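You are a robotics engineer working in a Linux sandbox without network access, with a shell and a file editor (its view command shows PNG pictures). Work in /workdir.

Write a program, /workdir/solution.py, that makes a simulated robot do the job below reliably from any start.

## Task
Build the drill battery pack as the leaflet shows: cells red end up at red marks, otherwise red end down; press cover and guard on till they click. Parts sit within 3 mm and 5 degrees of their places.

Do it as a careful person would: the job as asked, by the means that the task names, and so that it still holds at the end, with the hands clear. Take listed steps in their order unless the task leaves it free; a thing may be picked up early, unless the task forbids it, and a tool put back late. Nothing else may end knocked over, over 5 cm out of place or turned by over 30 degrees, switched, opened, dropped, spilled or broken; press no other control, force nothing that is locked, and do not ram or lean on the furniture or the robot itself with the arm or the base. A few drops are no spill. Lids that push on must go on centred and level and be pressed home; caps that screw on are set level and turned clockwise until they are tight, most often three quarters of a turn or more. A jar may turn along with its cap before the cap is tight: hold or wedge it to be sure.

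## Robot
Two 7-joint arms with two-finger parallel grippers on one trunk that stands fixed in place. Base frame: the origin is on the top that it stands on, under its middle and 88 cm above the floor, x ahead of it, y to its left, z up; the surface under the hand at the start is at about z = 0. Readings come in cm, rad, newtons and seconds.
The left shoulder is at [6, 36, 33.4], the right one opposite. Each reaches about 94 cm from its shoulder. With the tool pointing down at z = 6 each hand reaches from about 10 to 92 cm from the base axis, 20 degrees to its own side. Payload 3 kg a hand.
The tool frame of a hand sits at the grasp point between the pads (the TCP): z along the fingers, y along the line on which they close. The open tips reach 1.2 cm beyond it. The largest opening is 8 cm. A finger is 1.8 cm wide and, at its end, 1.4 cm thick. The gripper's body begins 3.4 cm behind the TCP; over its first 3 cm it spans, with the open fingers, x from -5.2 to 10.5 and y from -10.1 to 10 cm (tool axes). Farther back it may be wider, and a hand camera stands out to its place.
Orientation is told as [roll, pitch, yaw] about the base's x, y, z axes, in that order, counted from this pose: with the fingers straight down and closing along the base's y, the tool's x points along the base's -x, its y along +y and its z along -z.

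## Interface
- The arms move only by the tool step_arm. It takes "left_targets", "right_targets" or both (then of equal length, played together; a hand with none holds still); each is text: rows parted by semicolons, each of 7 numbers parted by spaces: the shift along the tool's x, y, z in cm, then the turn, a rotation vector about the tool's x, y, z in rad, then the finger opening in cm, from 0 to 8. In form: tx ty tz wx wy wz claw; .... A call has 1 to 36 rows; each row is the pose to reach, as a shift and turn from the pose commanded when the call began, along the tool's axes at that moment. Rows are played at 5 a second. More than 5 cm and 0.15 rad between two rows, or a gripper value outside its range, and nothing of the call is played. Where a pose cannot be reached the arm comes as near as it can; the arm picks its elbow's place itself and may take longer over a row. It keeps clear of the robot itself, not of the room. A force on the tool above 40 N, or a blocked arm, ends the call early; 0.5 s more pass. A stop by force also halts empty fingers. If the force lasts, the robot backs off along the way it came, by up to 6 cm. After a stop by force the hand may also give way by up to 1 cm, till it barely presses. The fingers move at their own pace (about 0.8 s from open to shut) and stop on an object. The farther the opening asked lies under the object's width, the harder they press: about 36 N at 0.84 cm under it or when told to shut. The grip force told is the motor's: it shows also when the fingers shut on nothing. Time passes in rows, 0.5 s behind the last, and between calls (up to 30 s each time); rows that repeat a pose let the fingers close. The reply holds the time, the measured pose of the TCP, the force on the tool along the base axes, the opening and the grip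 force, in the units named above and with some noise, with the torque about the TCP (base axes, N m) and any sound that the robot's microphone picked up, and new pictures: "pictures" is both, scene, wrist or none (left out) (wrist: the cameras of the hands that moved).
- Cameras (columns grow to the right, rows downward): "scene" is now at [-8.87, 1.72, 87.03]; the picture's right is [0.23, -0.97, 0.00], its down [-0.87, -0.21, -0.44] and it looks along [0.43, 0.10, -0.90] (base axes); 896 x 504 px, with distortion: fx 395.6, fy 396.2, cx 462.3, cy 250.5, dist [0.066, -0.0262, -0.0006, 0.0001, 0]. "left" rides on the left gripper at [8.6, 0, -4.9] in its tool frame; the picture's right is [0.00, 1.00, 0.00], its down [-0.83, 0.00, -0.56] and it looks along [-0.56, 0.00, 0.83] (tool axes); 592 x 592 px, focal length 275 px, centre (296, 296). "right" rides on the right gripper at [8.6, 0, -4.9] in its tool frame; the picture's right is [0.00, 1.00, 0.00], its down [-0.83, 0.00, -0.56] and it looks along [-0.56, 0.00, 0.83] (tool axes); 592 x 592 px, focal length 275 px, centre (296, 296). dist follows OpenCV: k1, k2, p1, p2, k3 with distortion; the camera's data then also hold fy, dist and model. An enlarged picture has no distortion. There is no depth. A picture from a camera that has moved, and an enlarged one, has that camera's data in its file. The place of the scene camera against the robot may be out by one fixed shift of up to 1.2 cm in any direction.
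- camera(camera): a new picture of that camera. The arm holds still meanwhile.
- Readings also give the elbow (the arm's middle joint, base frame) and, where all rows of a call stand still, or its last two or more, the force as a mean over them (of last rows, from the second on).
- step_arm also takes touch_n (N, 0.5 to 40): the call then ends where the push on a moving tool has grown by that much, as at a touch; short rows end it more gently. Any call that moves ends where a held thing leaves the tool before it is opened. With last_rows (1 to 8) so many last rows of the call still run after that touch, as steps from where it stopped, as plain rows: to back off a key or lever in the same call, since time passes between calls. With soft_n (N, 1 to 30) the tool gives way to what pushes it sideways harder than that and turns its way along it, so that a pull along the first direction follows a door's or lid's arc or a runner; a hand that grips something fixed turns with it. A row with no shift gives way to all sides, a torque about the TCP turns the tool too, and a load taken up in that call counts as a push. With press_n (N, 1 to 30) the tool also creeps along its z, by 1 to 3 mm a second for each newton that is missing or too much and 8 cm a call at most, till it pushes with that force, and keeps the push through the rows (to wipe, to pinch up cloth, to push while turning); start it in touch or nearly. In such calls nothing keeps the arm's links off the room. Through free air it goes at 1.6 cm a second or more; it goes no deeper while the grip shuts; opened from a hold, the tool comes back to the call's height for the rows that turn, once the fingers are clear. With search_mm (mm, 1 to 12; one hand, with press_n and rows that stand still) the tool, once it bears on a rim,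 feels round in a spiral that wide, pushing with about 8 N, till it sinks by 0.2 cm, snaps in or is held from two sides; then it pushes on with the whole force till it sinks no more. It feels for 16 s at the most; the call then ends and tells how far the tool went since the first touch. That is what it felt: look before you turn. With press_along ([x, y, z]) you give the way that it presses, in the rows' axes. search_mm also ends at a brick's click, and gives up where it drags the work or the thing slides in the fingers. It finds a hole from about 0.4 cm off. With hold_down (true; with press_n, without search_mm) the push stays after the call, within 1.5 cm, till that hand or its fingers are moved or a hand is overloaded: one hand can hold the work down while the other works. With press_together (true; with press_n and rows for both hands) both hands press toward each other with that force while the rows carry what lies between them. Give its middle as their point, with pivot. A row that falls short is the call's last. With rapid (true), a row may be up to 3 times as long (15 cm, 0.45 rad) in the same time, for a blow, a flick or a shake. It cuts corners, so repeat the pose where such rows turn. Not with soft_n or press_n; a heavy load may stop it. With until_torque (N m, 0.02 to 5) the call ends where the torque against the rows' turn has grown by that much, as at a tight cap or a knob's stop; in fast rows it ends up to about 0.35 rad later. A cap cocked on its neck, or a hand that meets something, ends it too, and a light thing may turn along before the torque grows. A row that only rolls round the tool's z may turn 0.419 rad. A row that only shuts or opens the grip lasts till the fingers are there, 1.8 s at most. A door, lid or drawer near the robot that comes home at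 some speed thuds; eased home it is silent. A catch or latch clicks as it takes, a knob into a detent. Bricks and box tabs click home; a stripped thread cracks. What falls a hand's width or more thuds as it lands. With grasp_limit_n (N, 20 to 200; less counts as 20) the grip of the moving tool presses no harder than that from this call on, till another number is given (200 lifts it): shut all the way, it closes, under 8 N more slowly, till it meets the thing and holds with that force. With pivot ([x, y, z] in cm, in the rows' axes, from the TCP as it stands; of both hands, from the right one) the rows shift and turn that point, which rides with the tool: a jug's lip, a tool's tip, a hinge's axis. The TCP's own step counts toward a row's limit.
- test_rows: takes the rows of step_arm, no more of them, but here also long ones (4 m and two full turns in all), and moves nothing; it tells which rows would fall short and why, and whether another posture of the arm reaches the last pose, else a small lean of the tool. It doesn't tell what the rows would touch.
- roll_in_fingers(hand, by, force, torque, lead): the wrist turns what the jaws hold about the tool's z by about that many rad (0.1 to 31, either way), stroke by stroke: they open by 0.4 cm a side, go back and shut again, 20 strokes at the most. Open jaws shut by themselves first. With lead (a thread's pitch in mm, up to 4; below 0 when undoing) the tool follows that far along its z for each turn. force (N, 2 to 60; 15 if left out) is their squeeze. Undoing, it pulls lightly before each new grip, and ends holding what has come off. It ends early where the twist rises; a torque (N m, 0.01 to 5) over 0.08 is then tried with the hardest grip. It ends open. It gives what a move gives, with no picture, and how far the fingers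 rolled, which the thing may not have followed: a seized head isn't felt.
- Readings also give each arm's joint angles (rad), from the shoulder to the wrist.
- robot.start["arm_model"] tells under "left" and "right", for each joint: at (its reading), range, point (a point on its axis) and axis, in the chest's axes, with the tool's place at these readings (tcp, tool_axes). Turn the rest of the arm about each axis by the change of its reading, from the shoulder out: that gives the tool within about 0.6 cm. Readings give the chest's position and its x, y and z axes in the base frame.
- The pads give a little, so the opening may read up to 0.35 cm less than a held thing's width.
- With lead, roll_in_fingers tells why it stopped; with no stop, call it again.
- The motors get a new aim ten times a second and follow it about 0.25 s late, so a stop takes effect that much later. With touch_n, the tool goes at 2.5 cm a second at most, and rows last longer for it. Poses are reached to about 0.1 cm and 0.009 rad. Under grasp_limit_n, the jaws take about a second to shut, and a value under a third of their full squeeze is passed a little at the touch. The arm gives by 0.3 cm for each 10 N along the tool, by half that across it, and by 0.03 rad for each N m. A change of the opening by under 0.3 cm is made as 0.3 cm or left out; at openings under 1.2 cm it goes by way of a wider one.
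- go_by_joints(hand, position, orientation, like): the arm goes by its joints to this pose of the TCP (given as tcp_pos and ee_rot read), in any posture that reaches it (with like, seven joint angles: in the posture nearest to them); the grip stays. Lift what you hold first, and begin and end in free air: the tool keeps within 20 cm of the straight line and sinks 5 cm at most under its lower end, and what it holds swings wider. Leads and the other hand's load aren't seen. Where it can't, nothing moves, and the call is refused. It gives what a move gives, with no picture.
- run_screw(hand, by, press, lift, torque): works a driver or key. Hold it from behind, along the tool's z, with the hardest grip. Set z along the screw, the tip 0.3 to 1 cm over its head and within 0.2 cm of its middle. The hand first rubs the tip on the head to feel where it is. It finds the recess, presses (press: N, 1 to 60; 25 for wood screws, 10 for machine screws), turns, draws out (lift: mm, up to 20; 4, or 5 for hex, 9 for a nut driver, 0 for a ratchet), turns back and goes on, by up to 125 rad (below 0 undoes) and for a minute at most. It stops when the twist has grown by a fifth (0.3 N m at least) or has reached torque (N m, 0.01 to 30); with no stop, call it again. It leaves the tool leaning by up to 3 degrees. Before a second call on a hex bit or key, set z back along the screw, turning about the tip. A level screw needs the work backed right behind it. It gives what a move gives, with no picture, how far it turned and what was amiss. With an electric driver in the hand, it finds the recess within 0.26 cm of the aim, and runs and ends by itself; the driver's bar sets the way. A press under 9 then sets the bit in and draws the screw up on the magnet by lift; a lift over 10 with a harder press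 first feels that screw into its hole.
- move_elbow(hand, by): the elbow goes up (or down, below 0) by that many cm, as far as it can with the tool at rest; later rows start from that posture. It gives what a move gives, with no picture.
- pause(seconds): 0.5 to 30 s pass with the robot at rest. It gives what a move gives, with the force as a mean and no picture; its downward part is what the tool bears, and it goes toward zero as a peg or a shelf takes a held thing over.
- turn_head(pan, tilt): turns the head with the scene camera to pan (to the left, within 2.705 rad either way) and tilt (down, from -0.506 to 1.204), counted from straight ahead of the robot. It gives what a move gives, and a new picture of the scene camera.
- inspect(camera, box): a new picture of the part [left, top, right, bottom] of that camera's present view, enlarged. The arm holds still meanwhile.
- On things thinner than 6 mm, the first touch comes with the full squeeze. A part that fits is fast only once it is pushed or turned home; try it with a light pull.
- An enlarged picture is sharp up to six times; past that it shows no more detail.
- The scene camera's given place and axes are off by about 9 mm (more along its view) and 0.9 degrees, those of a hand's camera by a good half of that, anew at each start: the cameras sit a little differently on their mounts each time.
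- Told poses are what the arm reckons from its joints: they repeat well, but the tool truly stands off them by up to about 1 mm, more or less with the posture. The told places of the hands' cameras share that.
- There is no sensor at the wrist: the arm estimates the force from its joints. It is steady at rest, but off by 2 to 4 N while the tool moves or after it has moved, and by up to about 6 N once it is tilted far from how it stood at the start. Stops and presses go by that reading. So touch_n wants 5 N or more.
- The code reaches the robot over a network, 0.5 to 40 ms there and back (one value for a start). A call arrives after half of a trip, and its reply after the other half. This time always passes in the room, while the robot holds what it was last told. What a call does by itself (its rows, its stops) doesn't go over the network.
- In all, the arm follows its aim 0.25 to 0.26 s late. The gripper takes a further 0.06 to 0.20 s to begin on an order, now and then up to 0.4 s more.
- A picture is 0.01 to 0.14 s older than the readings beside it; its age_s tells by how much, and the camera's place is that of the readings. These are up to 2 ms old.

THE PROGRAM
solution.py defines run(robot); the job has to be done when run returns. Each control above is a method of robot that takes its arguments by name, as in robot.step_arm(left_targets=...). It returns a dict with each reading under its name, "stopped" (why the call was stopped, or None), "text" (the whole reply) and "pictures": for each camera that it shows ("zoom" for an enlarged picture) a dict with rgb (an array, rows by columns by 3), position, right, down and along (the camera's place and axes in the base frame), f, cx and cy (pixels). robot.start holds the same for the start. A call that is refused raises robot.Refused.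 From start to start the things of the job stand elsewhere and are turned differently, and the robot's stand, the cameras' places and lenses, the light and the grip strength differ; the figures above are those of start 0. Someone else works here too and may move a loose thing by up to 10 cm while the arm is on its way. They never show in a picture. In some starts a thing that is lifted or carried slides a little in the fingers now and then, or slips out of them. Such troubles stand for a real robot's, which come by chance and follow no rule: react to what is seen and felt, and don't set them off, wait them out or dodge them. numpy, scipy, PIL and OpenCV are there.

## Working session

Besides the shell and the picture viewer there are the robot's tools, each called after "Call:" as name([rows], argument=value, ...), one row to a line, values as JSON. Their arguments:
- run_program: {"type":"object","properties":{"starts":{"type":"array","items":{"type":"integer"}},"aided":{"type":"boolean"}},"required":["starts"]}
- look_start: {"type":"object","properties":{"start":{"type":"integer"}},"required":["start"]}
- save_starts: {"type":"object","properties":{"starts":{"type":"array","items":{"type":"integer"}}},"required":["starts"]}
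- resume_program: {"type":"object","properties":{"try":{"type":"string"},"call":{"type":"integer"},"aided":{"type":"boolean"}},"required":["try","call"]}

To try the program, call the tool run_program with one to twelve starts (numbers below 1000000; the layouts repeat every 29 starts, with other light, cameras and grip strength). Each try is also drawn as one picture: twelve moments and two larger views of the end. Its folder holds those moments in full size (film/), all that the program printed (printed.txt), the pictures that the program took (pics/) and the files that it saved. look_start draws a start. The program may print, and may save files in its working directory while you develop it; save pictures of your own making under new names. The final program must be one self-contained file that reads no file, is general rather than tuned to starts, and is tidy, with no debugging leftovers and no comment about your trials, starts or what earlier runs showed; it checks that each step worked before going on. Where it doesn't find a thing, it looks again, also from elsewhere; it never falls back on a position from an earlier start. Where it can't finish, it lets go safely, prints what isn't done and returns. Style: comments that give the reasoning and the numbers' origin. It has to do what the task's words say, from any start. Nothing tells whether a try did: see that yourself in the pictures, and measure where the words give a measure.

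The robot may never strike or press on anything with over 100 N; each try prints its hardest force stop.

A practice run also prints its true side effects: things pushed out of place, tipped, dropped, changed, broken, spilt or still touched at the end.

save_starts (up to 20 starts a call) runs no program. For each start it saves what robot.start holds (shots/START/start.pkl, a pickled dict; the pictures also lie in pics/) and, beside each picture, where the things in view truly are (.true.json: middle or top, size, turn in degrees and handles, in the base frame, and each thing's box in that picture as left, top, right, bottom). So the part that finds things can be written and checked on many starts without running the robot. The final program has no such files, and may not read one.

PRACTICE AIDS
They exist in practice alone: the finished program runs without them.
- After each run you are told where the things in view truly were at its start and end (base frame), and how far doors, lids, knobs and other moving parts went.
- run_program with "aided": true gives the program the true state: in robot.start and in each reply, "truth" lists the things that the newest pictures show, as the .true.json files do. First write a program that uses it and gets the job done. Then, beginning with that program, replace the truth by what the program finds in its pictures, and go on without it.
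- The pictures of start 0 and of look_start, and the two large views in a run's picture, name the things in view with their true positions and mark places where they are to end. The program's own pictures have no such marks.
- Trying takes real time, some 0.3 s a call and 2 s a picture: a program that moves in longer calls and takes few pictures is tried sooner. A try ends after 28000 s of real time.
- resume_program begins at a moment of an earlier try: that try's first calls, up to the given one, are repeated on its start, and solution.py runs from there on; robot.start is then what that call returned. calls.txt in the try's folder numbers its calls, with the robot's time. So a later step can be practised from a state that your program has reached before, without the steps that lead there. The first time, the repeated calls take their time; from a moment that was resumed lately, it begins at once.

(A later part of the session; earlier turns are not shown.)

```bash
cd /workdir && sed -n 1,330p src/f_job.py
```

```text
# ---------------------------------------------------------------- the job

# Heights of the parts' frames in the finished pack, over the case's top face.
SEATS = {'cell': 0.15, 'plate': 2.3, 'cover': -1.1, 'guard': 6.1}
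# How far over its seat a part is measured in the hand: clear of the pack even if it has slid and tipped.
HOVERS = {'cell': 6, 'plate': 5, 'cover': 11, 'guard': 3}
# A part that stops higher than this over its seat has caught on a rim.
CAUGHT = {'cell': 0.5, 'plate': 0.35, 'cover': 0.9, 'guard': 0.9}
TOUCH = 8                           # N; the force reading wanders by up to 4 N while the tool moves
CLEAR = 16                          # at this height the hand is over all parts, and still under the shoulders
FAR_SIDE = 54                       # behind this x stand tall machines with levers, so swings stay short of it

# Where the hands look from: x and y from the case's middle, z, yaw, pitch. Close-ups of the case
# from three sides calibrate the camera; wide views from both long sides of the board show the parts,
# and slanting ones from its two ends show how high the things behind it are.
FIRST_LOOKS = {'left': [(38, 19, 28, 0, 0.4), (38, 5, 34, 0, 0.4), (38, 32, 38, 0, 0.4)],
               'right': [(36, 2, 30, 0, 0.3), (36, -15, 34, 0, 0.3), (36, 20, 34, 0, 0.3)]}
CLOSE_UPS = {'left': [(9, -5, 17, 0, 0.5), (6, -6, 20, -PI / 2, 0), (7, -3, 20, -PI, 0)],
             'right': [(6, -7, 14, 0, 0.6), (3.6, 0.4, 16, PI / 2, 0), (-0.8, 0, 16, PI, 0)]}
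WIDE_VIEWS = {'left': [(13, 24, 34, -PI, 0.1), (10, 34, 38, -0.7 * PI, 0.2), (8, 28, 36, 0, 0.4), (1, 27, 46, 0, 0.45)],
              'right': [(13, 13, 30, PI, 0.1), (11.5, -5, 30, PI, 0), (10, -26, 30, 0.8 * PI, 0), (0, -22, 38, 0, 0.45),
                        (-2, 8, 38, 0, 0.45)]}
TOP_VIEW = (6, 0, 20, 0, 0.6)       # at this pitch the camera looks straight down


class Lost(Trouble):
    """A part is not where it was thought to be."""


class Job:
    def __init__(self, robot):
        self.robot = robot
        self.arms = self.right, self.left = Arm(robot, 'right'), Arm(robot, 'left')
        self.scene, self.red_up = None, {}              # red_up tells each pocket's mark, by (column, row)
        self.avoid = []                                 # grips that went wrong
        self.unclicked = []                             # parts that are in place but have not clicked

    def other(self, arm):
        return self.left if arm is self.right else self.right

    # -- getting about

    def glide(self, arm, *goals, **options):
        arrived = arm.glide(*goals, **options)
        self.check_load(arm)
        return arrived

    def check_load(self, arm):
        if arm.load and arm.opening < arm.hold.width - 0.7:
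            part, arm.load = arm.load, None
            raise Lost(f'the {part.kind} slipped out of the {arm.side} hand')

    def outfit(self, arm):
        """Points on a hand and on its load, which may have slid, in the tool frame."""
        if not arm.load:
            return np.r_[HAND_POINTS, finger_points(arm.grip)]
        load = apply(arm.hold.frame, skin(arm.load.kind, 0.8))
        return np.r_[HAND_POINTS, finger_points(arm.hold.width), load + (0, 0, 1.5)]

    def way_up(self, arm, height):
        """The poses by which a hand gets to a height: up over the parts, away from the bases, and on."""
        low, porch = max(arm.aim[2, 3], CLEAR), arm.porch(arm.aim)
        return at_height(arm.aim, low), at_height(porch, low), at_height(porch, max(low, height))

    def swing_over(self, arm, goal, joints=None):
        """Lifts the hand and swings it above the goal at the lowest clear height; returns whether there is one."""
        other, points = self.other(arm), self.outfit(arm)
        chart = Chart(self.scene, [arm.load, other.load]) if self.scene else None
        beside = cKDTree(apply(other.tool, self.outfit(other)))

        def clear(first, last, needed):
            path = np.linspace(first, last, 3 + int(14 * abs(last - first).max()))
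            tools = arm.forward(path)[0]
            swept = apply_all(tools, points)
            under_way = np.linalg.norm(tools[:, None, :2, 3] - tools[[0, -1], :2, 3], axis=2).min(1) > 12
            return (not (swept[under_way, :, 0] > FAR_SIDE).any()
                    and (not chart or min(chart.room(swept).min(), chart.room(arm.link_points(path)).min() + 3) >= needed)
                    and beside.query(swept.reshape(-1, 3), distance_upper_bound=2)[0].min() > 2)

        refused, low, porch = set(), max(goal[2, 3], CLEAR), arm.porch(goal)
        for needed, height in product((4, 2), (CLEAR, 22, 30, 40)):
            way, end = self.way_up(arm, height), at_height(porch, max(low, height))
            rising = length(way[-1] - arm.aim) > 0.3
            first, last = arm.posture(way[-1], arm.joints) if rising else arm.joints, arm.posture(end, joints)
            if first is None or last is None or height in refused or not clear(first, last, needed):
                continue
            if rising and not arm.can_glide(*way):
                continue
            arm.parked = False
            if rising and not self.glide(arm, *way, pace=4):
                raise Trouble(f'the {arm.side} hand was stopped on its way up')
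            if not clear(arm.joints, last, needed):     # the arm has chosen another posture than was foreseen
                continue
            arrived = arm.swing(end, last)
            self.check_load(arm)
            if arrived and length(porch - goal) > 0.3:
                arrived = self.glide(arm, at_height(porch, low), at_height(goal, low))
            if arrived:
                return True
            if arrived is not None:
                raise Lost(f'the {arm.side} hand was stopped on its way')
            refused.add(height)
        return False

    def travel(self, arm, goal, joints=None):
        """Brings the hand above the goal. Where one swing would go too wide, it does its turning close to the robot."""
        hub = 34, 0.45 * arm.pivots[0, 1], 38
        stops = [(pose(hub, arm.aim[:3, :3]), arm.joints), (pose(hub, goal[:3, :3]), joints), (pose(hub, DOWN), None)]
        while not self.swing_over(arm, goal, joints):
            if not stops:                               # a straight line always stays narrow, so the next try starts better
                self.glide(arm, *self.way_up(arm, 30), pose(hub, arm.aim[:3, :3]))
                arm.raise_elbow()
                raise Trouble(f'the {arm.side} hand has no clear way')
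            self.swing_over(arm, *stops.pop(0))

    def park(self, arm):
        """Takes an arm high up and out to its own side."""
        if not arm.parked:
            self.travel(arm, tool_pose((28, 1.55 * arm.pivots[0, 1], 48)))
            arm.parked = True

    # -- looking

    def visit(self, arm, spot, origin, lift=0):
        """Goes to a looking place; returns whether it could."""
        x, y, z, yaw, pitch = spot
        self.park(self.other(arm))
        try:
            self.travel(arm, tool_pose((origin[0] + x, origin[1] + y, z + lift), yaw, pitch))
        except Trouble:
            return False
        return True

    def calibrate(self, arm, lift):
        """Finds the case, and from it the camera's mount and white balance. Returns the wide views taken.

        The close-ups give the mount's place. Its roll shows best in the wide views, which lie far apart.
        """
        for spot in FIRST_LOOKS[arm.side]:
            if arm.case is None and self.visit(arm, spot, (0, 0), lift):
                first = arm.look()
                arm.case = find_case(first, (spot[0] - 6, spot[1]), 30)
        if arm.case is None:
            raise Trouble('the case is nowhere to be seen')
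        sightings, misses = [], []

        def sight(view):
            rough = find_case(view, arm.case[:2, 3], 10)
            if rough is not None:
                seen, share = fit_part([view], 'case', rough, [1, 1, 1, 0.1, 0.1, 0.1], (0.5, 0.25, 0.12, 0.08))
                if share > 0.7:
                    sightings.append((view, inverse(view.frame) @ seen))
                    arm.case, miss = calibrate(arm.camera, sightings)
                    misses.append(miss)
            return view

        sight(first)
        close = [sight(arm.look(apply(arm.case, block((-9, 9), (-5, 5), (0, 0), 20))))
                 for spot in CLOSE_UPS[arm.side] if self.visit(arm, spot, arm.case[:2, 3], lift)]
        wide = [first] + [sight(view) for view in self.look_around(arm, lift)]
        if len(close) < 2 or len(sightings) < 4 or misses[-1] > 0.12:
            raise Trouble(f'the {arm.side} camera could not be calibrated')
        colours = mark_colours(close, arm.case)
        self.red_up = {pocket: green < 0.6 * red for pocket, (red, green, _) in colours.items()}
        white = np.median([colour for pocket, colour in colours.items() if not self.red_up[pocket]], axis=0)
        arm.camera.balance = np.float32(white.mean() / white)
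        return wide

    def look_around(self, arm, lift):
        return [arm.look() for spot in WIDE_VIEWS[arm.side] if self.visit(arm, spot, arm.case[:2, 3], lift)]

    def survey(self, lift):
        """The first look at everything. The start pictures count too."""
        for arm in self.arms:
            arm.case, arm.camera = None, Camera()
        views = [arm.view(self.robot.start['pictures'][arm.side]) for arm in self.arms
                 if length(arm.tool[:3, 3] - self.robot.start[arm.side + '_tcp_pos']) < 0.01]
        for arm in self.arms:                           # straight back, away from the machines
            if arm.aim[0, 3] > 40:
                arm.glide(shift(x=38 - arm.aim[0, 3]) @ arm.aim, pace=4)
        for arm in (self.left, self.right):
            views += self.calibrate(arm, lift)
        self.scene = Scene(self.right.case)
        self.find_parts(views, [])

    def find_parts(self, views, known):
        """Finds the loose parts anew, other than the known ones; returns whether none is missing."""
        scene = self.scene
        scene.parts = list(known)
        for kind, count in COUNTS.items():
            scene.find(views, kind, count - sum(part.kind == kind for part in [*scene.packed.values(), *known]))
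        scene.carve(views)
        return len(scene.parts) + len(scene.packed) == sum(COUNTS.values())

    def check_cells(self):
        """Sees from above which pockets are filled rightly, and returns the cells that are upside down."""
        arm, wrong = self.right, []
        if not self.visit(arm, TOP_VIEW, arm.case[:2, 3]):
            raise Trouble('the case cannot be looked into')
        views = [arm.look(apply(arm.case, block((-9, 9), (-5, 5), (0, 3), 20)))]
        for pocket, red_up in self.red_up.items():
            seat = self.seats(pocket)[0]
            upright = shift(*seat[:3, 3])
            # Each end shows its colour in a ring between its contact and its rim. Blur takes up to half of the thin green one.
            green, red = (shown(views, apply(upright, ring((radius + CELL_R) / 2, CELL_HALF)), colour) > 0.3
                          for radius, colour in zip(CONTACT_R, ('green', 'red')))
            self.scene.packed.pop(pocket, None)
            if red if red_up else green:
                self.scene.packed[pocket] = Part('cell', seat)
            elif red or green:
                wrong.append(Part('cell', seat @ turn(x=PI)))
        return wrong

    def look_again(self, failures):
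        """A new survey, from a little higher each time. The second arm joins in if a part is missing or trouble lasts."""
        wrong = [] if 'plate' in self.scene.packed else self.check_cells()
        views = []
        for arm in self.arms:
            views += self.look_around(arm, 2 * (failures - 1))
            if self.find_parts(views, wrong) and failures < 2:
                break

    def find_held(self, viewer, holder):
        """Measures where the holder's part sits in its fingers, for it may have slid and tipped.

        Returns whether the part could be made out.
        """
        kind, tool, held = holder.load.kind, holder.tool, holder.hold.frame
        points = apply(tool @ held, skin(kind, 0.8))
        view = viewer.look(np.r_[points + 1, points - (1, 1, 2)])
        reaches, axes = (0.6, 0.3, 0.15, 0.08), tool[:3, :3]
        if kind == 'guard':
            # It is too small to show how far it has tipped, so it only passes if it has not moved.
            # From so near, glare and shade change its colour too much to go by.
            best = fit_part([view], kind, tool @ held, [0.15, 0.05, 0.15, 0.005, 0.01, 0.005], reaches[1:], axes, coloured=False)
            found = best[1] > 0.8
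        else:
            # Pads that hold it well leave it free only to move along their faces. Mostly it has not moved at all.
            fits = [fit_part([view], kind, tool @ held, [0.5, 0.08, 0.5, 0.01, 0.2, 0.01], reaches[first:], axes) for first in (2, 0)]
            best = fits[int(fits[1][1] > fits[0][1] + 0.02)]
            for sag, across, pivot, along in product((0, 0.15, -0.15), (0, 0.7, -0.7), (0, 0.25, -0.25), (0, 0.7, 1.4)):
                if best[1] < 0.75:
                    guess = tool @ turn(x=sag, y=pivot) @ shift(across, 0, along) @ held
                    fit = fit_part([view], kind, guess, [0.5, 0.3, 0.5, 0.1, 0.2, 0.03], reaches, axes)
                    best = max(best, fit, key=lambda each: each[1])
            found = best[1] > 0.5
        if found:
            holder.hold = holder.hold._replace(frame=inverse(tool) @ best[0])
        return found

    # -- taking and leaving

    def reach(self, part, stand):
        """Looks at a part from just above, in case it has been moved, and brings the fingers down beside it."""
        arm, hold = stand.arm, stand.hold
        self.park(self.other(arm))
        self.travel(arm, shift(z=6) @ stand.tool, stand.joints)
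        arm.grip = hold.opening
        if not arm.glide(shift(z=6) @ stand.tool, hold=1):
            raise Trouble(f'the {arm.side} hand did not get above the {part.kind}')
        view = arm.look()
        frame, share = self.scene.refit(view, part)
        if share < 0.5 or length(frame[:3, 3] - part.frame[:3, 3]) > 0.9:
            raise Lost(f'the {part.kind} is not where it was')
        taken = frame @ inverse(part.frame) @ stand.tool @ hold.frame
        part.frame = frame
        self.scene.carve([view])
        stand = best_stand(arm, hold, [taken], arm.grip, Chart(self.scene))
        if not stand.arm or not arm.can_glide(shift(z=5) @ stand.tool, stand.tool):
            raise Trouble(f'there is no room to take the {part.kind} this way')
        if not arm.glide(shift(z=5) @ stand.tool, stand.tool, pace=1, hold=1, touch_n=TOUCH):
            raise Lost(f'the {arm.side} hand touched something on its way to the {part.kind}')

    def shove(self, part, stand, move):
        """Pushes a part aside, slowly so that it does not roll on."""
        arm = stand.arm
        self.avoid.append((arm.side, stand.tool))
        self.reach(part, stand)
        start, way = arm.aim, unit(move)
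        arm.glide(shift(*move + way * RUN_UP) @ start, pace=0.25, hold=1, touch_n=TOUCH)
        part.frame = shift(*way * max((arm.tool - start)[:3, 3] @ way - RUN_UP, 0)) @ part.frame
        if not arm.glide(shift(*-way) @ arm.aim, shift(*-way) @ shift(z=6) @ arm.aim, pace=1):
            raise Lost(f'the {arm.side} hand did not get clear of the {part.kind}')
        self.avoid.pop()

    def grasp(self, arm, part, hold):
        arm.set_grip(0)
        over = 0.2                                      # the pads give, so the opening reads low rather than high
        if part.kind == 'guard' and hold.gap >= LOOSE:  # it may stay askew, up to its diagonal, and slip square later
            hold, over = hold._replace(width=2 * min(GUARD_HALF)), 1.6
        elif part.kind == 'guard' and abs(arm.opening - hold.width) > 0.22:
            # Its sides differ by only 0.4, so the fingers tell better than a picture which they have.
            hold = hold._replace(frame=hold.frame @ turn(z=PI / 2), width=2 * sum(GUARD_HALF) - hold.width)
        if not -0.4 < arm.opening - hold.width < over:
            arm.set_grip(hold.opening)
            raise Lost(f'the {arm.side} hand did not get hold of the {part.kind}')
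        arm.load, arm.hold, arm.first_hold = part, hold, hold

    def let_go(self, arm, retreat, gap):
        part, arm.load = arm.load, None
        part.frame = arm.tool @ arm.hold.frame
        arm.set_grip(max(arm.hold.width, arm.opening) + gap)
        if not arm.glide(retreat, pace=2):
            raise Lost(f'the {arm.side} hand did not get clear of the {part.kind}')

    def hand_over(self, giver):
        """Passes a cell to the other hand, which takes it by its free end."""
        taker, part = self.other(giver), giver.load
        for give, take in meetings(giver, taker, Chart(self.scene, [part]))[:8]:
            try:
                self.park(taker)
                self.travel(giver, give.tool, give.joints)
                self.travel(taker, take.tool @ shift(z=-7), take.joints)
                break
            except Lost:
                raise
            except Trouble:
                continue
        else:
            raise Trouble('the hands cannot meet')
        taker.grip = take.hold.opening
        if not (self.glide(giver, give.tool) and taker.glide(take.tool @ shift(z=-5), hold=1)):
            raise Trouble('the hands did not meet')
        planned = give.tool @ giver.hold.frame
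        if not self.find_held(taker, giver):
            taker.glide(take.tool @ shift(z=-7))
            raise Trouble(f'the cell cannot be made out in the {giver.side} hand')
        tool = giver.tool @ giver.hold.frame @ inverse(planned) @ take.tool
```

```bash
cd /workdir && sed -n 331,600p src/f_job.py; cat src/dev_hooks.py; cat t_plan.py; cat t_stage.py; cat tmp/hm.py
```

```text
        try:
            if not taker.glide(tool @ shift(z=-3), tool, pace=0.6, hold=1, touch_n=TOUCH):
                raise Trouble('the taking hand touched something')
            self.grasp(taker, part, take.hold)
        except Trouble:
            taker.glide(tool @ shift(z=-7))
            raise
        self.let_go(giver, giver.aim @ shift(z=-7), WIDE)
        self.park(giver)

    def stand_for(self, arm, goals):
        """The best stand for setting the load down at one of the goals."""
        # The last 0.3 cm are left to touch, so fingertips that come a little low are no obstacle.
        stand = best_stand(arm, arm.hold, shift(z=0.3) @ np.array(goals), arm.hold.width + NARROW / 2, Chart(self.scene, [arm.load]))
        if not stand.arm:
            raise Trouble(f'the {arm.side} hand has no room to set the {arm.load.kind} down')
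        return stand._replace(tool=shift(z=-0.3) @ stand.tool)

    def hover(self, arm, above):
        if not self.glide(arm, at_height(above, max(arm.aim[2, 3], above[2, 3])), above):
            raise Trouble(f'the {arm.side} hand did not get the {arm.load.kind} above its place')

    def bring_above(self, arm, goals):
        """Carries the load over the best of the goals and returns the tool's pose for setting it exactly there."""
        kind, trim = arm.load.kind, arm.case @ inverse(self.scene.case)     # each arm has its own small errors of place
        self.park(self.other(arm))
        stand = self.stand_for(arm, goals)
        self.travel(arm, shift(z=HOVERS[kind]) @ stand.tool, stand.joints)
        for _ in range(3):                              # a part that hangs loosely tips again when it is righted
            self.hover(arm, shift(z=HOVERS[kind]) @ trim @ stand.tool)
            if not self.find_held(arm, arm):
                raise Trouble(f'the {kind} cannot be made out in the {arm.side} hand')
            last, stand = stand, self.stand_for(arm, [stand.tool @ stand.hold.frame])
            if length(between(last.tool, stand.tool) * (1, 1, 1, 8, 8, 8)) < 0.6:
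                return trim @ stand.tool
        raise Trouble(f'the {kind} does not stay put in the {arm.side} hand')

    def lower(self, arm, tool):
        """Lowers the load to a pose of the tool, or until it touches; returns how far above it stopped."""
        self.glide(arm, at_height(tool, arm.aim[2, 3] - 0.5), shift(z=-0.15) @ tool, pace=0.45, touch_n=TOUCH)
        return arm.tool[2, 3] - tool[2, 3]

    def set_aside(self, arm, goals):
        """Sets the load down on bare wood, by touch."""
        self.park(self.other(arm))
        try:
            stand = self.stand_for(arm, goals)
        except Trouble:                                 # it has slid into an awkward hold, and the wood will right it
            arm.hold = arm.first_hold
            stand = self.stand_for(arm, goals)
        self.travel(arm, shift(z=5) @ stand.tool, stand.joints)
        self.hover(arm, shift(z=5) @ stand.tool)
        if self.lower(arm, stand.tool) > 2.5:           # more than any slide accounts for
            raise Lost(f'the {arm.load.kind} met something before it was down')
        self.let_go(arm, shift(z=5) @ arm.aim, WIDE)

    def seats(self, step):
        """The poses of a part that finish a step."""
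        case = self.scene.case
        if step in self.red_up:
            column, row = step
            return spun(case @ shift(column * PITCH, row * ROW, SEATS['cell']) @ turn(x=0 if self.red_up[step] else PI), 4)
        if step == 'guard':
            return spun(case @ shift(TOWER_X, 0, SEATS[step]), 2)
        return [case @ shift(z=SEATS[step])]

    def fit_in(self, arm, step):
        """Lowers the load into its seat by touch, feeling for the way in where it catches."""
        part, clicks = arm.load, arm.clicks
        for _ in range(3):
            tool = self.bring_above(arm, self.seats(step))
            if self.lower(arm, tool) > CAUGHT[part.kind]:
                arm.push(10, 3, search_mm=3)
                self.check_load(arm)
            if arm.tool[2, 3] - tool[2, 3] < CAUGHT[part.kind]:
                break
        else:
            raise Trouble(f'the {part.kind} does not go in')
        fast = step in ('cover', 'guard') and self.press_home(arm, clicks)
        self.let_go(arm, at_height(arm.aim, max(CLEAR, arm.aim[2, 3] + 6)), NARROW)
        if part.kind != 'cell' and not fast:            # the cells are looked at together
            self.confirm(arm, part)
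        self.scene.parts.remove(part)
        self.scene.packed[step] = Part(part.kind, self.seats(step)[0])
        if step in ('cover', 'guard') and not fast:
            self.unclicked.append(step)
            self.press_on_top(step)

    def press_home(self, arm, clicks):
        """Presses harder and harder until there is one more click than so many; returns whether there is."""
        for force in (20, 30, 30):
            if arm.clicks == clicks:
                arm.push(force, 8)
        if arm.clicks == clicks:                        # 30 N is the most to be asked for; each further mm adds 3 N
            arm.glide(shift(z=-0.25) @ arm.aim, pace=0.05, hold=3)
        arm.push(3, 8)                                  # else the hand would spring down when it lets go
        return arm.clicks > clicks

    def press_on_top(self, kind):
        """Presses a part home with shut fingertips, which cannot slide along it as a grip can."""
        x, top = (-1, COVER_TOP) if kind == 'cover' else (0, GUARD_TOP)     # beside the cover's chimney
        spot = self.scene.packed[kind].frame @ tool_pose((x, 0, top + TIP + 3))
        chart = Chart(self.scene)
        stand = min((best_stand(arm, Hold(np.eye(4), 0, 0, 0), spun(spot, 4), 0, chart) for arm in self.arms),
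                    key=lambda each: each.cost)
        if not stand.arm:
            raise Trouble(f'no hand can press on the {kind}')
        arm, clicks = stand.arm, stand.arm.clicks
        self.park(self.other(arm))
        self.travel(arm, stand.tool, stand.joints)
        arm.set_grip(0)
        fast = arm.glide(stand.tool) and self.lower(arm, shift(z=-3) @ stand.tool) < 1.5 and self.press_home(arm, clicks)
        arm.glide(shift(z=3) @ stand.tool)
        if not fast:
            raise Trouble(f'the {kind} does not click')
        self.unclicked.remove(kind)

    def confirm(self, arm, part):
        """Looks whether a part that has been let go sits at its place, rather than on a pin or a rim."""
        seat, view = arm.case @ inverse(self.scene.case) @ self.seats(part.kind)[0], arm.look()
        frame, share = seat, 0.0
        for rise, lean in ((0, 0), (1, 0), (0.5, 0.07), (0.5, -0.07), (2, 0)):
            if share < 0.7:
                fit = fit_part([view], part.kind, seat @ shift(z=rise) @ turn(y=lean), [0.3, 0.3, 0.3, 0.05, 0.05, 0.05],
                               (0.6, 0.3, 0.15, 0.1))
                frame, share = max((frame, share), fit, key=lambda each: each[1])
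        if share < 0.5 and shown([view], apply(seat, probes(part.kind, -0.3)), SHAPES[part.kind][0][5]) < 0.3:
            raise Lost(f'the {part.kind} is not on the pack')
        if share > 0.6 and length(between(seat, frame) * (1, 1, 1, 5, 5, 5)) > CAUGHT[part.kind] + 0.15:
            part.frame = frame
            raise Trouble(f'the {part.kind} sits askew')

    # -- the steps

    def fetch(self, route):
        """Takes a route's part into the hand that is to set it down, and returns that arm."""
        _, part, pick, place = route
        self.avoid.append((pick.arm.side, pick.tool))
        self.reach(part, pick)
        self.grasp(pick.arm, part, pick.hold)
        if place.arm is not pick.arm:
            self.hand_over(pick.arm)
        self.avoid.pop()
        return place.arm

    def plan(self, scene, parts, step, limit=WORST_COST):
        """The best route for a step, or None; and the free spots, if it first leads to one of those.

        Only the guard is easier to take for such a detour, as any grip will do for it then.
        """
        direct = best_route(self.arms, scene, parts, self.seats(step), self.avoid, limit)
        limit = (direct.cost if direct else limit) - DETOUR_COST
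        if limit > 0 and (step == 'guard' or not direct):
            spots = free_spots(self.arms, scene, parts[0])
            aside = best_route(self.arms, scene, parts, spots, self.avoid, limit, exact=False)
            if aside:
                return aside._replace(cost=aside.cost + DETOUR_COST), spots
        return direct, None

    def plan_shove(self, parts, step, limit):
        """The best shove after which a step costs less than the limit, the shove included, or None."""
        best = None
        for part in parts:
            frame = part.frame
            for stand, move in shoves(self.arms, self.scene, part, self.avoid):
                part.frame = shift(*move) @ frame
                route, _ = self.plan(self.scene, [part], step, limit - stand.cost)
                part.frame = frame
                if route:
                    best, limit = (part, stand, move), stand.cost + route.cost
        return best

    def free_guard(self):
        """Moves the guard to an open spot beforehand, if the covered pack would stand in the hand's way."""
        guards = [part for part in self.scene.parts if part.kind == 'guard']
        if guards:
            later = copy(self.scene)
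            later.packed = {**later.packed, 'cover': Part('cover', self.seats('cover')[0])}
            spots = free_spots(self.arms, later, guards[0])
            later.parts = guards
            route, _ = self.plan(later, guards, 'guard')
            limit = (route.cost if route else WORST_COST) - DETOUR_COST - 1     # it has to gain something
            route = best_route(self.arms, self.scene, guards, spots, self.avoid, limit, exact=False)
            if route:
                self.set_aside(self.fetch(route), spots)

    def do(self, step):
        """Puts one part into the pack. One that lies awkwardly is first shoved aside or set down better."""
        kind = 'cell' if step in self.red_up else step
        for _ in range(5):
            parts = [part for part in self.scene.parts if part.kind == kind]
            if not parts:
                raise Lost(f'there is no {kind} to be seen')
            parts = [part for part in parts if self.scene.inside(JIG, part.frame[:3, 3], -1)] or parts  # those are in the way
            route, spots = self.plan(self.scene, parts, step)
            cost = route.cost if route else WORST_COST
            shove = self.plan_shove(parts, step, cost) if cost > SHOVE_COST else None
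            if shove:
                self.shove(*shove)
            elif not route:
                raise Lost(f'no hand can take the {kind}')
            elif spots:
                self.set_aside(self.fetch(route), spots)
            else:
                return self.fit_in(self.fetch(route), step)
        raise Trouble(f'the {kind} cannot be brought to the pack')

    def steps_left(self):
        """The leaflet's steps that are not done: back row, front row, plate, cover, guard."""
        back = int(np.sign(self.scene.case[0, 1]))      # the row that is farther from the robot
        steps = [(column, row) for row in (back, -back) for column in range(-2, 3)] + ['plate', 'cover', 'guard']
        return [step for step in steps if step not in self.scene.packed]

    def build(self):
        """Works through the steps. After a trouble, what is held is put down and what is lost is looked for."""
        failures, lost = 0, False
        for _ in range(60):                             # the 13 steps, with plenty of repeats
            try:
                if not self.scene:
                    self.survey(2 * failures)
                for arm in self.arms:
                    if arm.load:
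                        self.set_aside(arm, free_spots(self.arms, self.scene, arm.load, lying=True))
                if lost:
                    self.look_again(failures)
                    lost = False
                if self.steps_left()[0] == 'plate':
                    if self.check_cells() or self.steps_left()[0] != 'plate':
                        raise Lost('a cell is not in its pocket as marked')
                    if failures < 4:
                        self.free_guard()
                self.do(self.steps_left()[0])
                failures = 0
            except (Trouble, self.robot.Refused) as trouble:
                failures, lost = failures + 1, bool(self.scene) and (lost or isinstance(trouble, Lost))
                print(f'Trouble: {trouble}.')
            if failures == 8 or self.scene and not self.steps_left():
                break

    def withdraw(self, arm):
        """Leaves the hand empty and clear. A part that is still held goes down on whatever is under it."""
        try:
            if arm.load:
                start = arm.aim
                self.lower(arm, at_height(start, TIP))
                self.let_go(arm, start, WIDE)
            self.park(arm)
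        except (Trouble, self.robot.Refused) as trouble:
            print(f'Trouble: {trouble}.')

    def report(self):
        if not self.scene:
            return 'Not done: the whole pack.'
        left = self.steps_left()
        cells = sum(step in self.red_up for step in left)
        missing = ([f'{cells} of the cells'] * (cells > 0) + [f'the {step}' for step in left[cells:]]
                   + [f"the {kind}'s click" for kind in self.unclicked])
        return f"Not done: {', '.join(missing)}." if missing else 'The pack is built.'


def run(robot):
    job = Job(robot)
    job.build()
    for arm in job.arms:
        job.withdraw(arm)
    print(job.report())


# ======== dev hooks
import pickle, time, traceback
np.set_printoptions(precision=3, suppress=True, linewidth=200)
LOG = open('log.txt', 'w')
def log(*a): print(*a, file=LOG, flush=True)
def pk(v): return (dict(rgb=v.raw, f=v.focal, cx=v.centre[0]+.5, cy=v.centre[1]+.5), v.tool, v.opening, v.camera.mount, v.camera.balance)
class Spy:
    def __init__(s, r): s.r, s.n, s.t, s.pics = r, 0, 0, 0
    def __getattr__(s, name):
        a = getattr(s.r, name)
        if name in ('start', 'Refused'): return a
        def f(**k):
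            s.n += 1
            try: r = a(**k)
            except s.r.Refused as e:
                s.n -= 1; log('  %s REFUSED %s' % (name, str(e)[:100]), k.get('hand'), np.round(k.get('position', 0), 1), np.round(k.get('orientation', 0), 2), np.round(k.get('like', 0), 1)); raise
            s.t = r.get('time', s.t)
            odd = [l for l in r['text'].split('\n') if not l.startswith(('left_', 'right_', 'time', 'chest', 'head', 'truth', 'left joints allow', 'right joints allow', 'hardest', 'stops so far', 'every row'))]
            if name in ('step_arm', 'go_by_joints'):
                h = k.get('hand') or ('left' if 'left_targets' in k else 'right')
                log('  #%d %.1f %s %s' % (s.n, s.t, name[:4], h[0]), np.round(r[h+'_tcp_pos'], 2), 'o%.2f' % r[h+'_opening'], 'F', r[h+'_contact_force'], 'q', np.round(r[h+'_joint angles'], 1), {x: y for x, y in k.items() if x.endswith(('_n', '_mm'))} or '', ' | '.join(odd)[:700 if 'press_n' in k else 200])
            elif name == 'test_rows' and odd: log('  #%d' % s.n, name, ' | '.join(odd)[:200])
            elif name != 'test_rows': log('  #%d %s' % (s.n, name))
            return r
        return f
def wrap(cls, name, before=None, after=None):
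    old = getattr(cls, name)
    def f(s, *a, **k):
        if before: before(s, *a)
        r = old(s, *a, **k)
        if after: after(s, r, *a)
        return r
    setattr(cls, name, f)
def d_stand(s): return '%s c%.1f tilt%.2f yaw%.0f' % (s.arm.side[0], s.cost, np.arccos(np.clip(-s.tool[2, 2], -1, 1)), np.degrees(np.arctan2(-s.tool[1, 0], -s.tool[0, 0])))
def dump(job):
    st = dict(arms=[dict(mount=a.camera.mount, balance=a.camera.balance, case=a.case, parked=a.parked) for a in job.arms], red_up=job.red_up, hues=job.scene.hues, others=job.scene.others,
              parts=[(p.kind, p.frame) for p in job.scene.parts], done={k: (p.kind, p.frame) for k, p in job.scene.packed.items()}, free=np.packbits(job.scene.free))
    pickle.dump(st, open('state%03d.pkl' % job.robot.n, 'wb'))
wrap(Job, 'do', lambda s, step: (log('STEP', step, 'after call', s.robot.n, 'cpu %.0f' % time.process_time()), dump(s) if step in ((-2, 1), 'plate', 'cover', 'guard') else 0))
wrap(Job, 'fetch', lambda s, r: log(' route %.1f' % r.cost, r.part.kind, r.part.frame[:3, 3].round(1), r.part.frame[:3, 2].round(2), d_stand(r.pick), 'gap', r.pick.hold.gap, '->', d_stand(r.place)))
wrap(Job, 'shove', lambda s, part, stand, move: log(' SHOVE', part.kind, part.frame[:3, 3], d_stand(stand), stand.tool[:3, 3], stand.tool[:3, 1], move))
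wrap(Job, 'set_aside', lambda s, *a: log(' ASIDE'))
wrap(Job, 'confirm', lambda s, *a: LAST.update(share=0, n=0), lambda s, r, arm, part: log('  confirm %.2f (%d)' % (LAST['share'], LAST['n']), LAST['frame'][:3, 3]-s.seats(part.kind)[0][:3, 3]))
wrap(Job, 'press_home', None, lambda s, r, *a: log('  press_home', r))
wrap(Job, 'find_parts', lambda s, views, known: pickle.dump([pk(v) for v in views], open('views%03d.pkl' % s.robot.n, 'wb')), lambda s, r, views, known: log(' found', r, [(p.kind[:2], *p.frame[:2, 3].round(1).tolist(), round(float(p.frame[2, 2]), 2)) for p in s.scene.parts]))
wrap(Job, 'calibrate', None, lambda s, r, arm, lift: log(' cal', arm.side, arm.case[:3, 3], heading(arm.case), between(pose(CAMERA_PLACE, CAMERA_AXES), arm.camera.mount)))
wrap(Scene, 'refit', None, lambda s, r, view, part: log('  refit %.2f' % r[1], r[0][:3, 3]-part.frame[:3, 3], between(part.frame, r[0])[3:]))
_fit = fit_part
LAST = {}
def fit_part(views, kind, *a, **k):
    r = _fit(views, kind, *a, **k); LAST['share'] = max(LAST.get('share', 0), r[1]); LAST['n'] = LAST.get('n', 0)+1; LAST['view'] = views[-1] if views else None; LAST['frame'] = r[0]; return r
def _held_before(s, viewer, holder): LAST.update(hold=holder.hold.frame, share=0, n=0)
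def _held(s, r, viewer, holder):
    log('  held %.2f (%d)' % (LAST['share'], LAST['n']), holder.hold.frame[:3, 3]-LAST['hold'][:3, 3], Rotation.from_matrix(holder.hold.frame[:3, :3]@LAST['hold'][:3, :3].T).as_rotvec())
    if holder.load.kind != 'cell' or LAST['share'] < .75: pickle.dump((pk(LAST['view']), holder.load.kind, holder.tool@holder.hold.frame), open('held%03d.pkl' % s.robot.n, 'wb'))
wrap(Job, 'find_held', _held_before, _held)
wrap(Job, 'lower', None, lambda s, r, arm, tool: log('  lowered %.2f' % r, between(tool, arm.tool)))
wrap(Arm, 'push', None, lambda s, r, *a: log('  pushed', r, 'part z %.2f' % ((s.tool@s.hold.frame)[2, 3]-s.case[2, 3]), s.reply[s.side+'_torque']))
_shown = shown
def _cc(s):
    def shown2(*a):
        r = _shown(*a); LAST['cc'].append(round(float(r), 2)); return r
    LAST['cc'] = []; globals()['shown'] = shown2
def _cc2(s, r): globals()['shown'] = _shown; log('  cells', LAST['cc'], len(r))
wrap(Job, 'check_cells', _cc, _cc2)
_init = Trouble.__init__
def _tr(s, *a): log(' TROUBLE', *a); Exception.__init__(s, *a)
Trouble.__init__ = _tr
STATE = None
def restore(job, st):
    for a, e in zip(job.arms, st['arms']): a.camera.mount, a.camera.balance, a.case, a.parked = e['mount'], e['balance'], e['case'], e['parked']
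    sc = job.scene = Scene(job.right.case); job.red_up = st['red_up']; sc.hues, sc.others = st['hues'], st['others']
    sc.free = np.unpackbits(st['free'])[:sc.free.size].reshape(sc.free.shape).astype(bool)
    sc.parts = [Part(*p) for p in st['parts']]; sc.packed = {k: Part(*p) for k, p in st['done'].items()}
_run = run
def run(robot):
    try: _run(Spy(robot))
    except Exception: log(traceback.format_exc()); raise
    log('END cpu %.0f' % time.process_time())

def resumed(robot, start, state):
    full = pickle.load(open('/workdir/shots/%d/start.pkl' % (start % 29), 'rb'))
    log('start keys', [k for k in full if k not in robot.start], list(robot.start['pictures']))
    for k in full: robot.start.setdefault(k, full[k])
    robot.start['pictures'] = full['pictures']
    job = Job(Spy(robot)); restore(job, pickle.load(open('/workdir/runs/' + state, 'rb')))
    return job
# offline planning of the whole job from a state pkl (uses Job.do with stubs)
from t_meet import *
exec(open('/workdir/src/f_job.py').read())
def desc(s):
    z=s.tool[:3,2]; return '%s c%.1f tilt%.2f yaw%.0f%s'%(s.arm.side[0].upper(),s.cost,np.arccos(np.clip(-z[2],-1,1)),np.degrees(np.arctan2(-s.tool[1,0],-s.tool[0,0])),'' if s.hold.gap==WIDE else ' gap%.1f'%s.hold.gap)
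def plan_all(k,sc,thr=4):
    r=Rb(); r.start=pickle.load(open(f'shots/{k%29}/start.pkl','rb')); job=Job(r); job.scene=sc; arms=job.arms
    job.red_up={(c,r):(c%2==0)==(r<0) for r in (1,-1) for c in range(-2,3)}; t0=time.time(); txt=[]; T=[t0]; cur={}
    def dt(): T.append(time.time()); return T[-1]-T[-2]
    def fetch(route):
        cost,part,pick,place=route; extra=''; d=dt()
        if pick.arm is not place.arm:
            pick.arm.hold=pick.hold; m=meetings(pick.arm,place.arm,Chart(sc)); extra=' meet %d %.1f'%(len(m),m[0][0].cost+m[0][1].cost if m else -1)
        if cost-2.5*bool(extra)>thr or 'meet 0' in extra: txt.append('   %.1f %s (%.0f,%.0f%s) %s -> %s%s [%.0fs]'%(cost,part.kind,*part.frame[:2,3],'' if part.upright else ' lying',desc(pick),desc(place),extra,d))
        part.frame=place.tool@place.hold.frame; place.arm.aim=place.tool; cur['p']=part; dt(); return place.arm
    def fit_in(arm,step): sc.parts.remove(cur['p']); sc.packed[step]=cur['p']
    def aside(arm,spots): txt.append('     aside at %s'%cur['p'].frame[:3,3].round(1))
    def shove(part,stand,way): txt.append('   SHOVE %s %s by %s %s tcp %s [%.0fs]'%(part.kind,part.frame[:3,3].round(1),way.round(2),desc(stand),(stand.tool[:3,3].round(1),stand.tool[:3,1].round(2)),dt())); part.frame=shift(*way)@part.frame
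    job.fetch,job.fit_in,job.set_aside,job.shove=fetch,fit_in,aside,shove
    for step in job.steps_left():
        if step=='plate': job.free_guard(); txt.append('   -- %.0fs'%dt())
        try: job.do(step)
        except Trouble as e: txt.append('   FAIL %s %s'%(step,e))
    print(k%29,'%.0fs'%(time.time()-t0)); print('\n'.join(txt),flush=True)
if __name__=='__main__':
    for f in sys.argv[1:]:
        if f.isdigit(): f=f'tmp/st/start{f}/state.pkl'
        sc=scene_of(f); k=int(f.split('start')[1].split('/')[0])
        plan_all(k,sc)
from t_plan import *
for k in map(int,sys.argv[1:]):
    sc=scene_of(f'tmp/st/start{k}/state.pkl')
    r=Rb(); r.start=pickle.load(open(f'shots/{k%29}/start.pkl','rb')); job=Job(r); job.scene=sc
    job.red_up={(c,r):(c%2==0)==(r<0) for r in (1,-1) for c in range(-2,3)}
    g=[p for p in sc.parts if p.kind=='guard'][0]; out=[]
    def ev():
        ch=Chart(sc); best=(30,None)
        for h in sorted(holds(g),key=lambda h:h.cost):
            if h.cost+.4>best[0]: break
            fr,ex=alike(g,h)
            for a in job.arms:
                s=best_stand(a,h,fr,h.opening,ch,best[0]-h.cost,(),ex)
                if s.arm: best=(s.cost+h.cost,s)
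        out.append('%.1f %s'%(best[0],desc(best[1]) if best[1] else '-'))
    ev()
    for step in job.steps_left()[:-1]:
        kind='cell' if step in job.red_up else step
        sc.parts.remove([p for p in sc.parts if p.kind==kind][0]); sc.packed[step]=Part(kind,job.seats(step)[0])
        if step in ((2,-1),'cover'): ev()
    print(k%29,g.frame[:3,3].round(1),'%.0f'%np.degrees(heading(g.frame)),' | '.join(out),flush=True)
import sys; sys.path.insert(0,'/workdir')
from t_why import *
sc=load_scene('runs/029_start148/state275.pkl')
tool=tool_pose((44.61,13.67,5.49),np.radians(13),-0.45)
print(tool[:3,:3].round(2))
P=apply(tool,np.r_[HAND_POINTS,finger_points(6.0)])
for y in np.arange(8,22.1,1.0):
    i=((np.c_[np.arange(45,51.1,0.3),np.full(21,y)]-CORNER)/sc.GRAIN+.5).astype(int)
    print('%4.1f'%y,' '.join('%4.1f'%v for v in sc.others[i[:,0],i[:,1]]))
print('    ',' '.join('%4.1f'%v for v in np.arange(45,51.1,0.3)))
print(P[P[:,0]>45.6].round(1)[::2].tolist())
```

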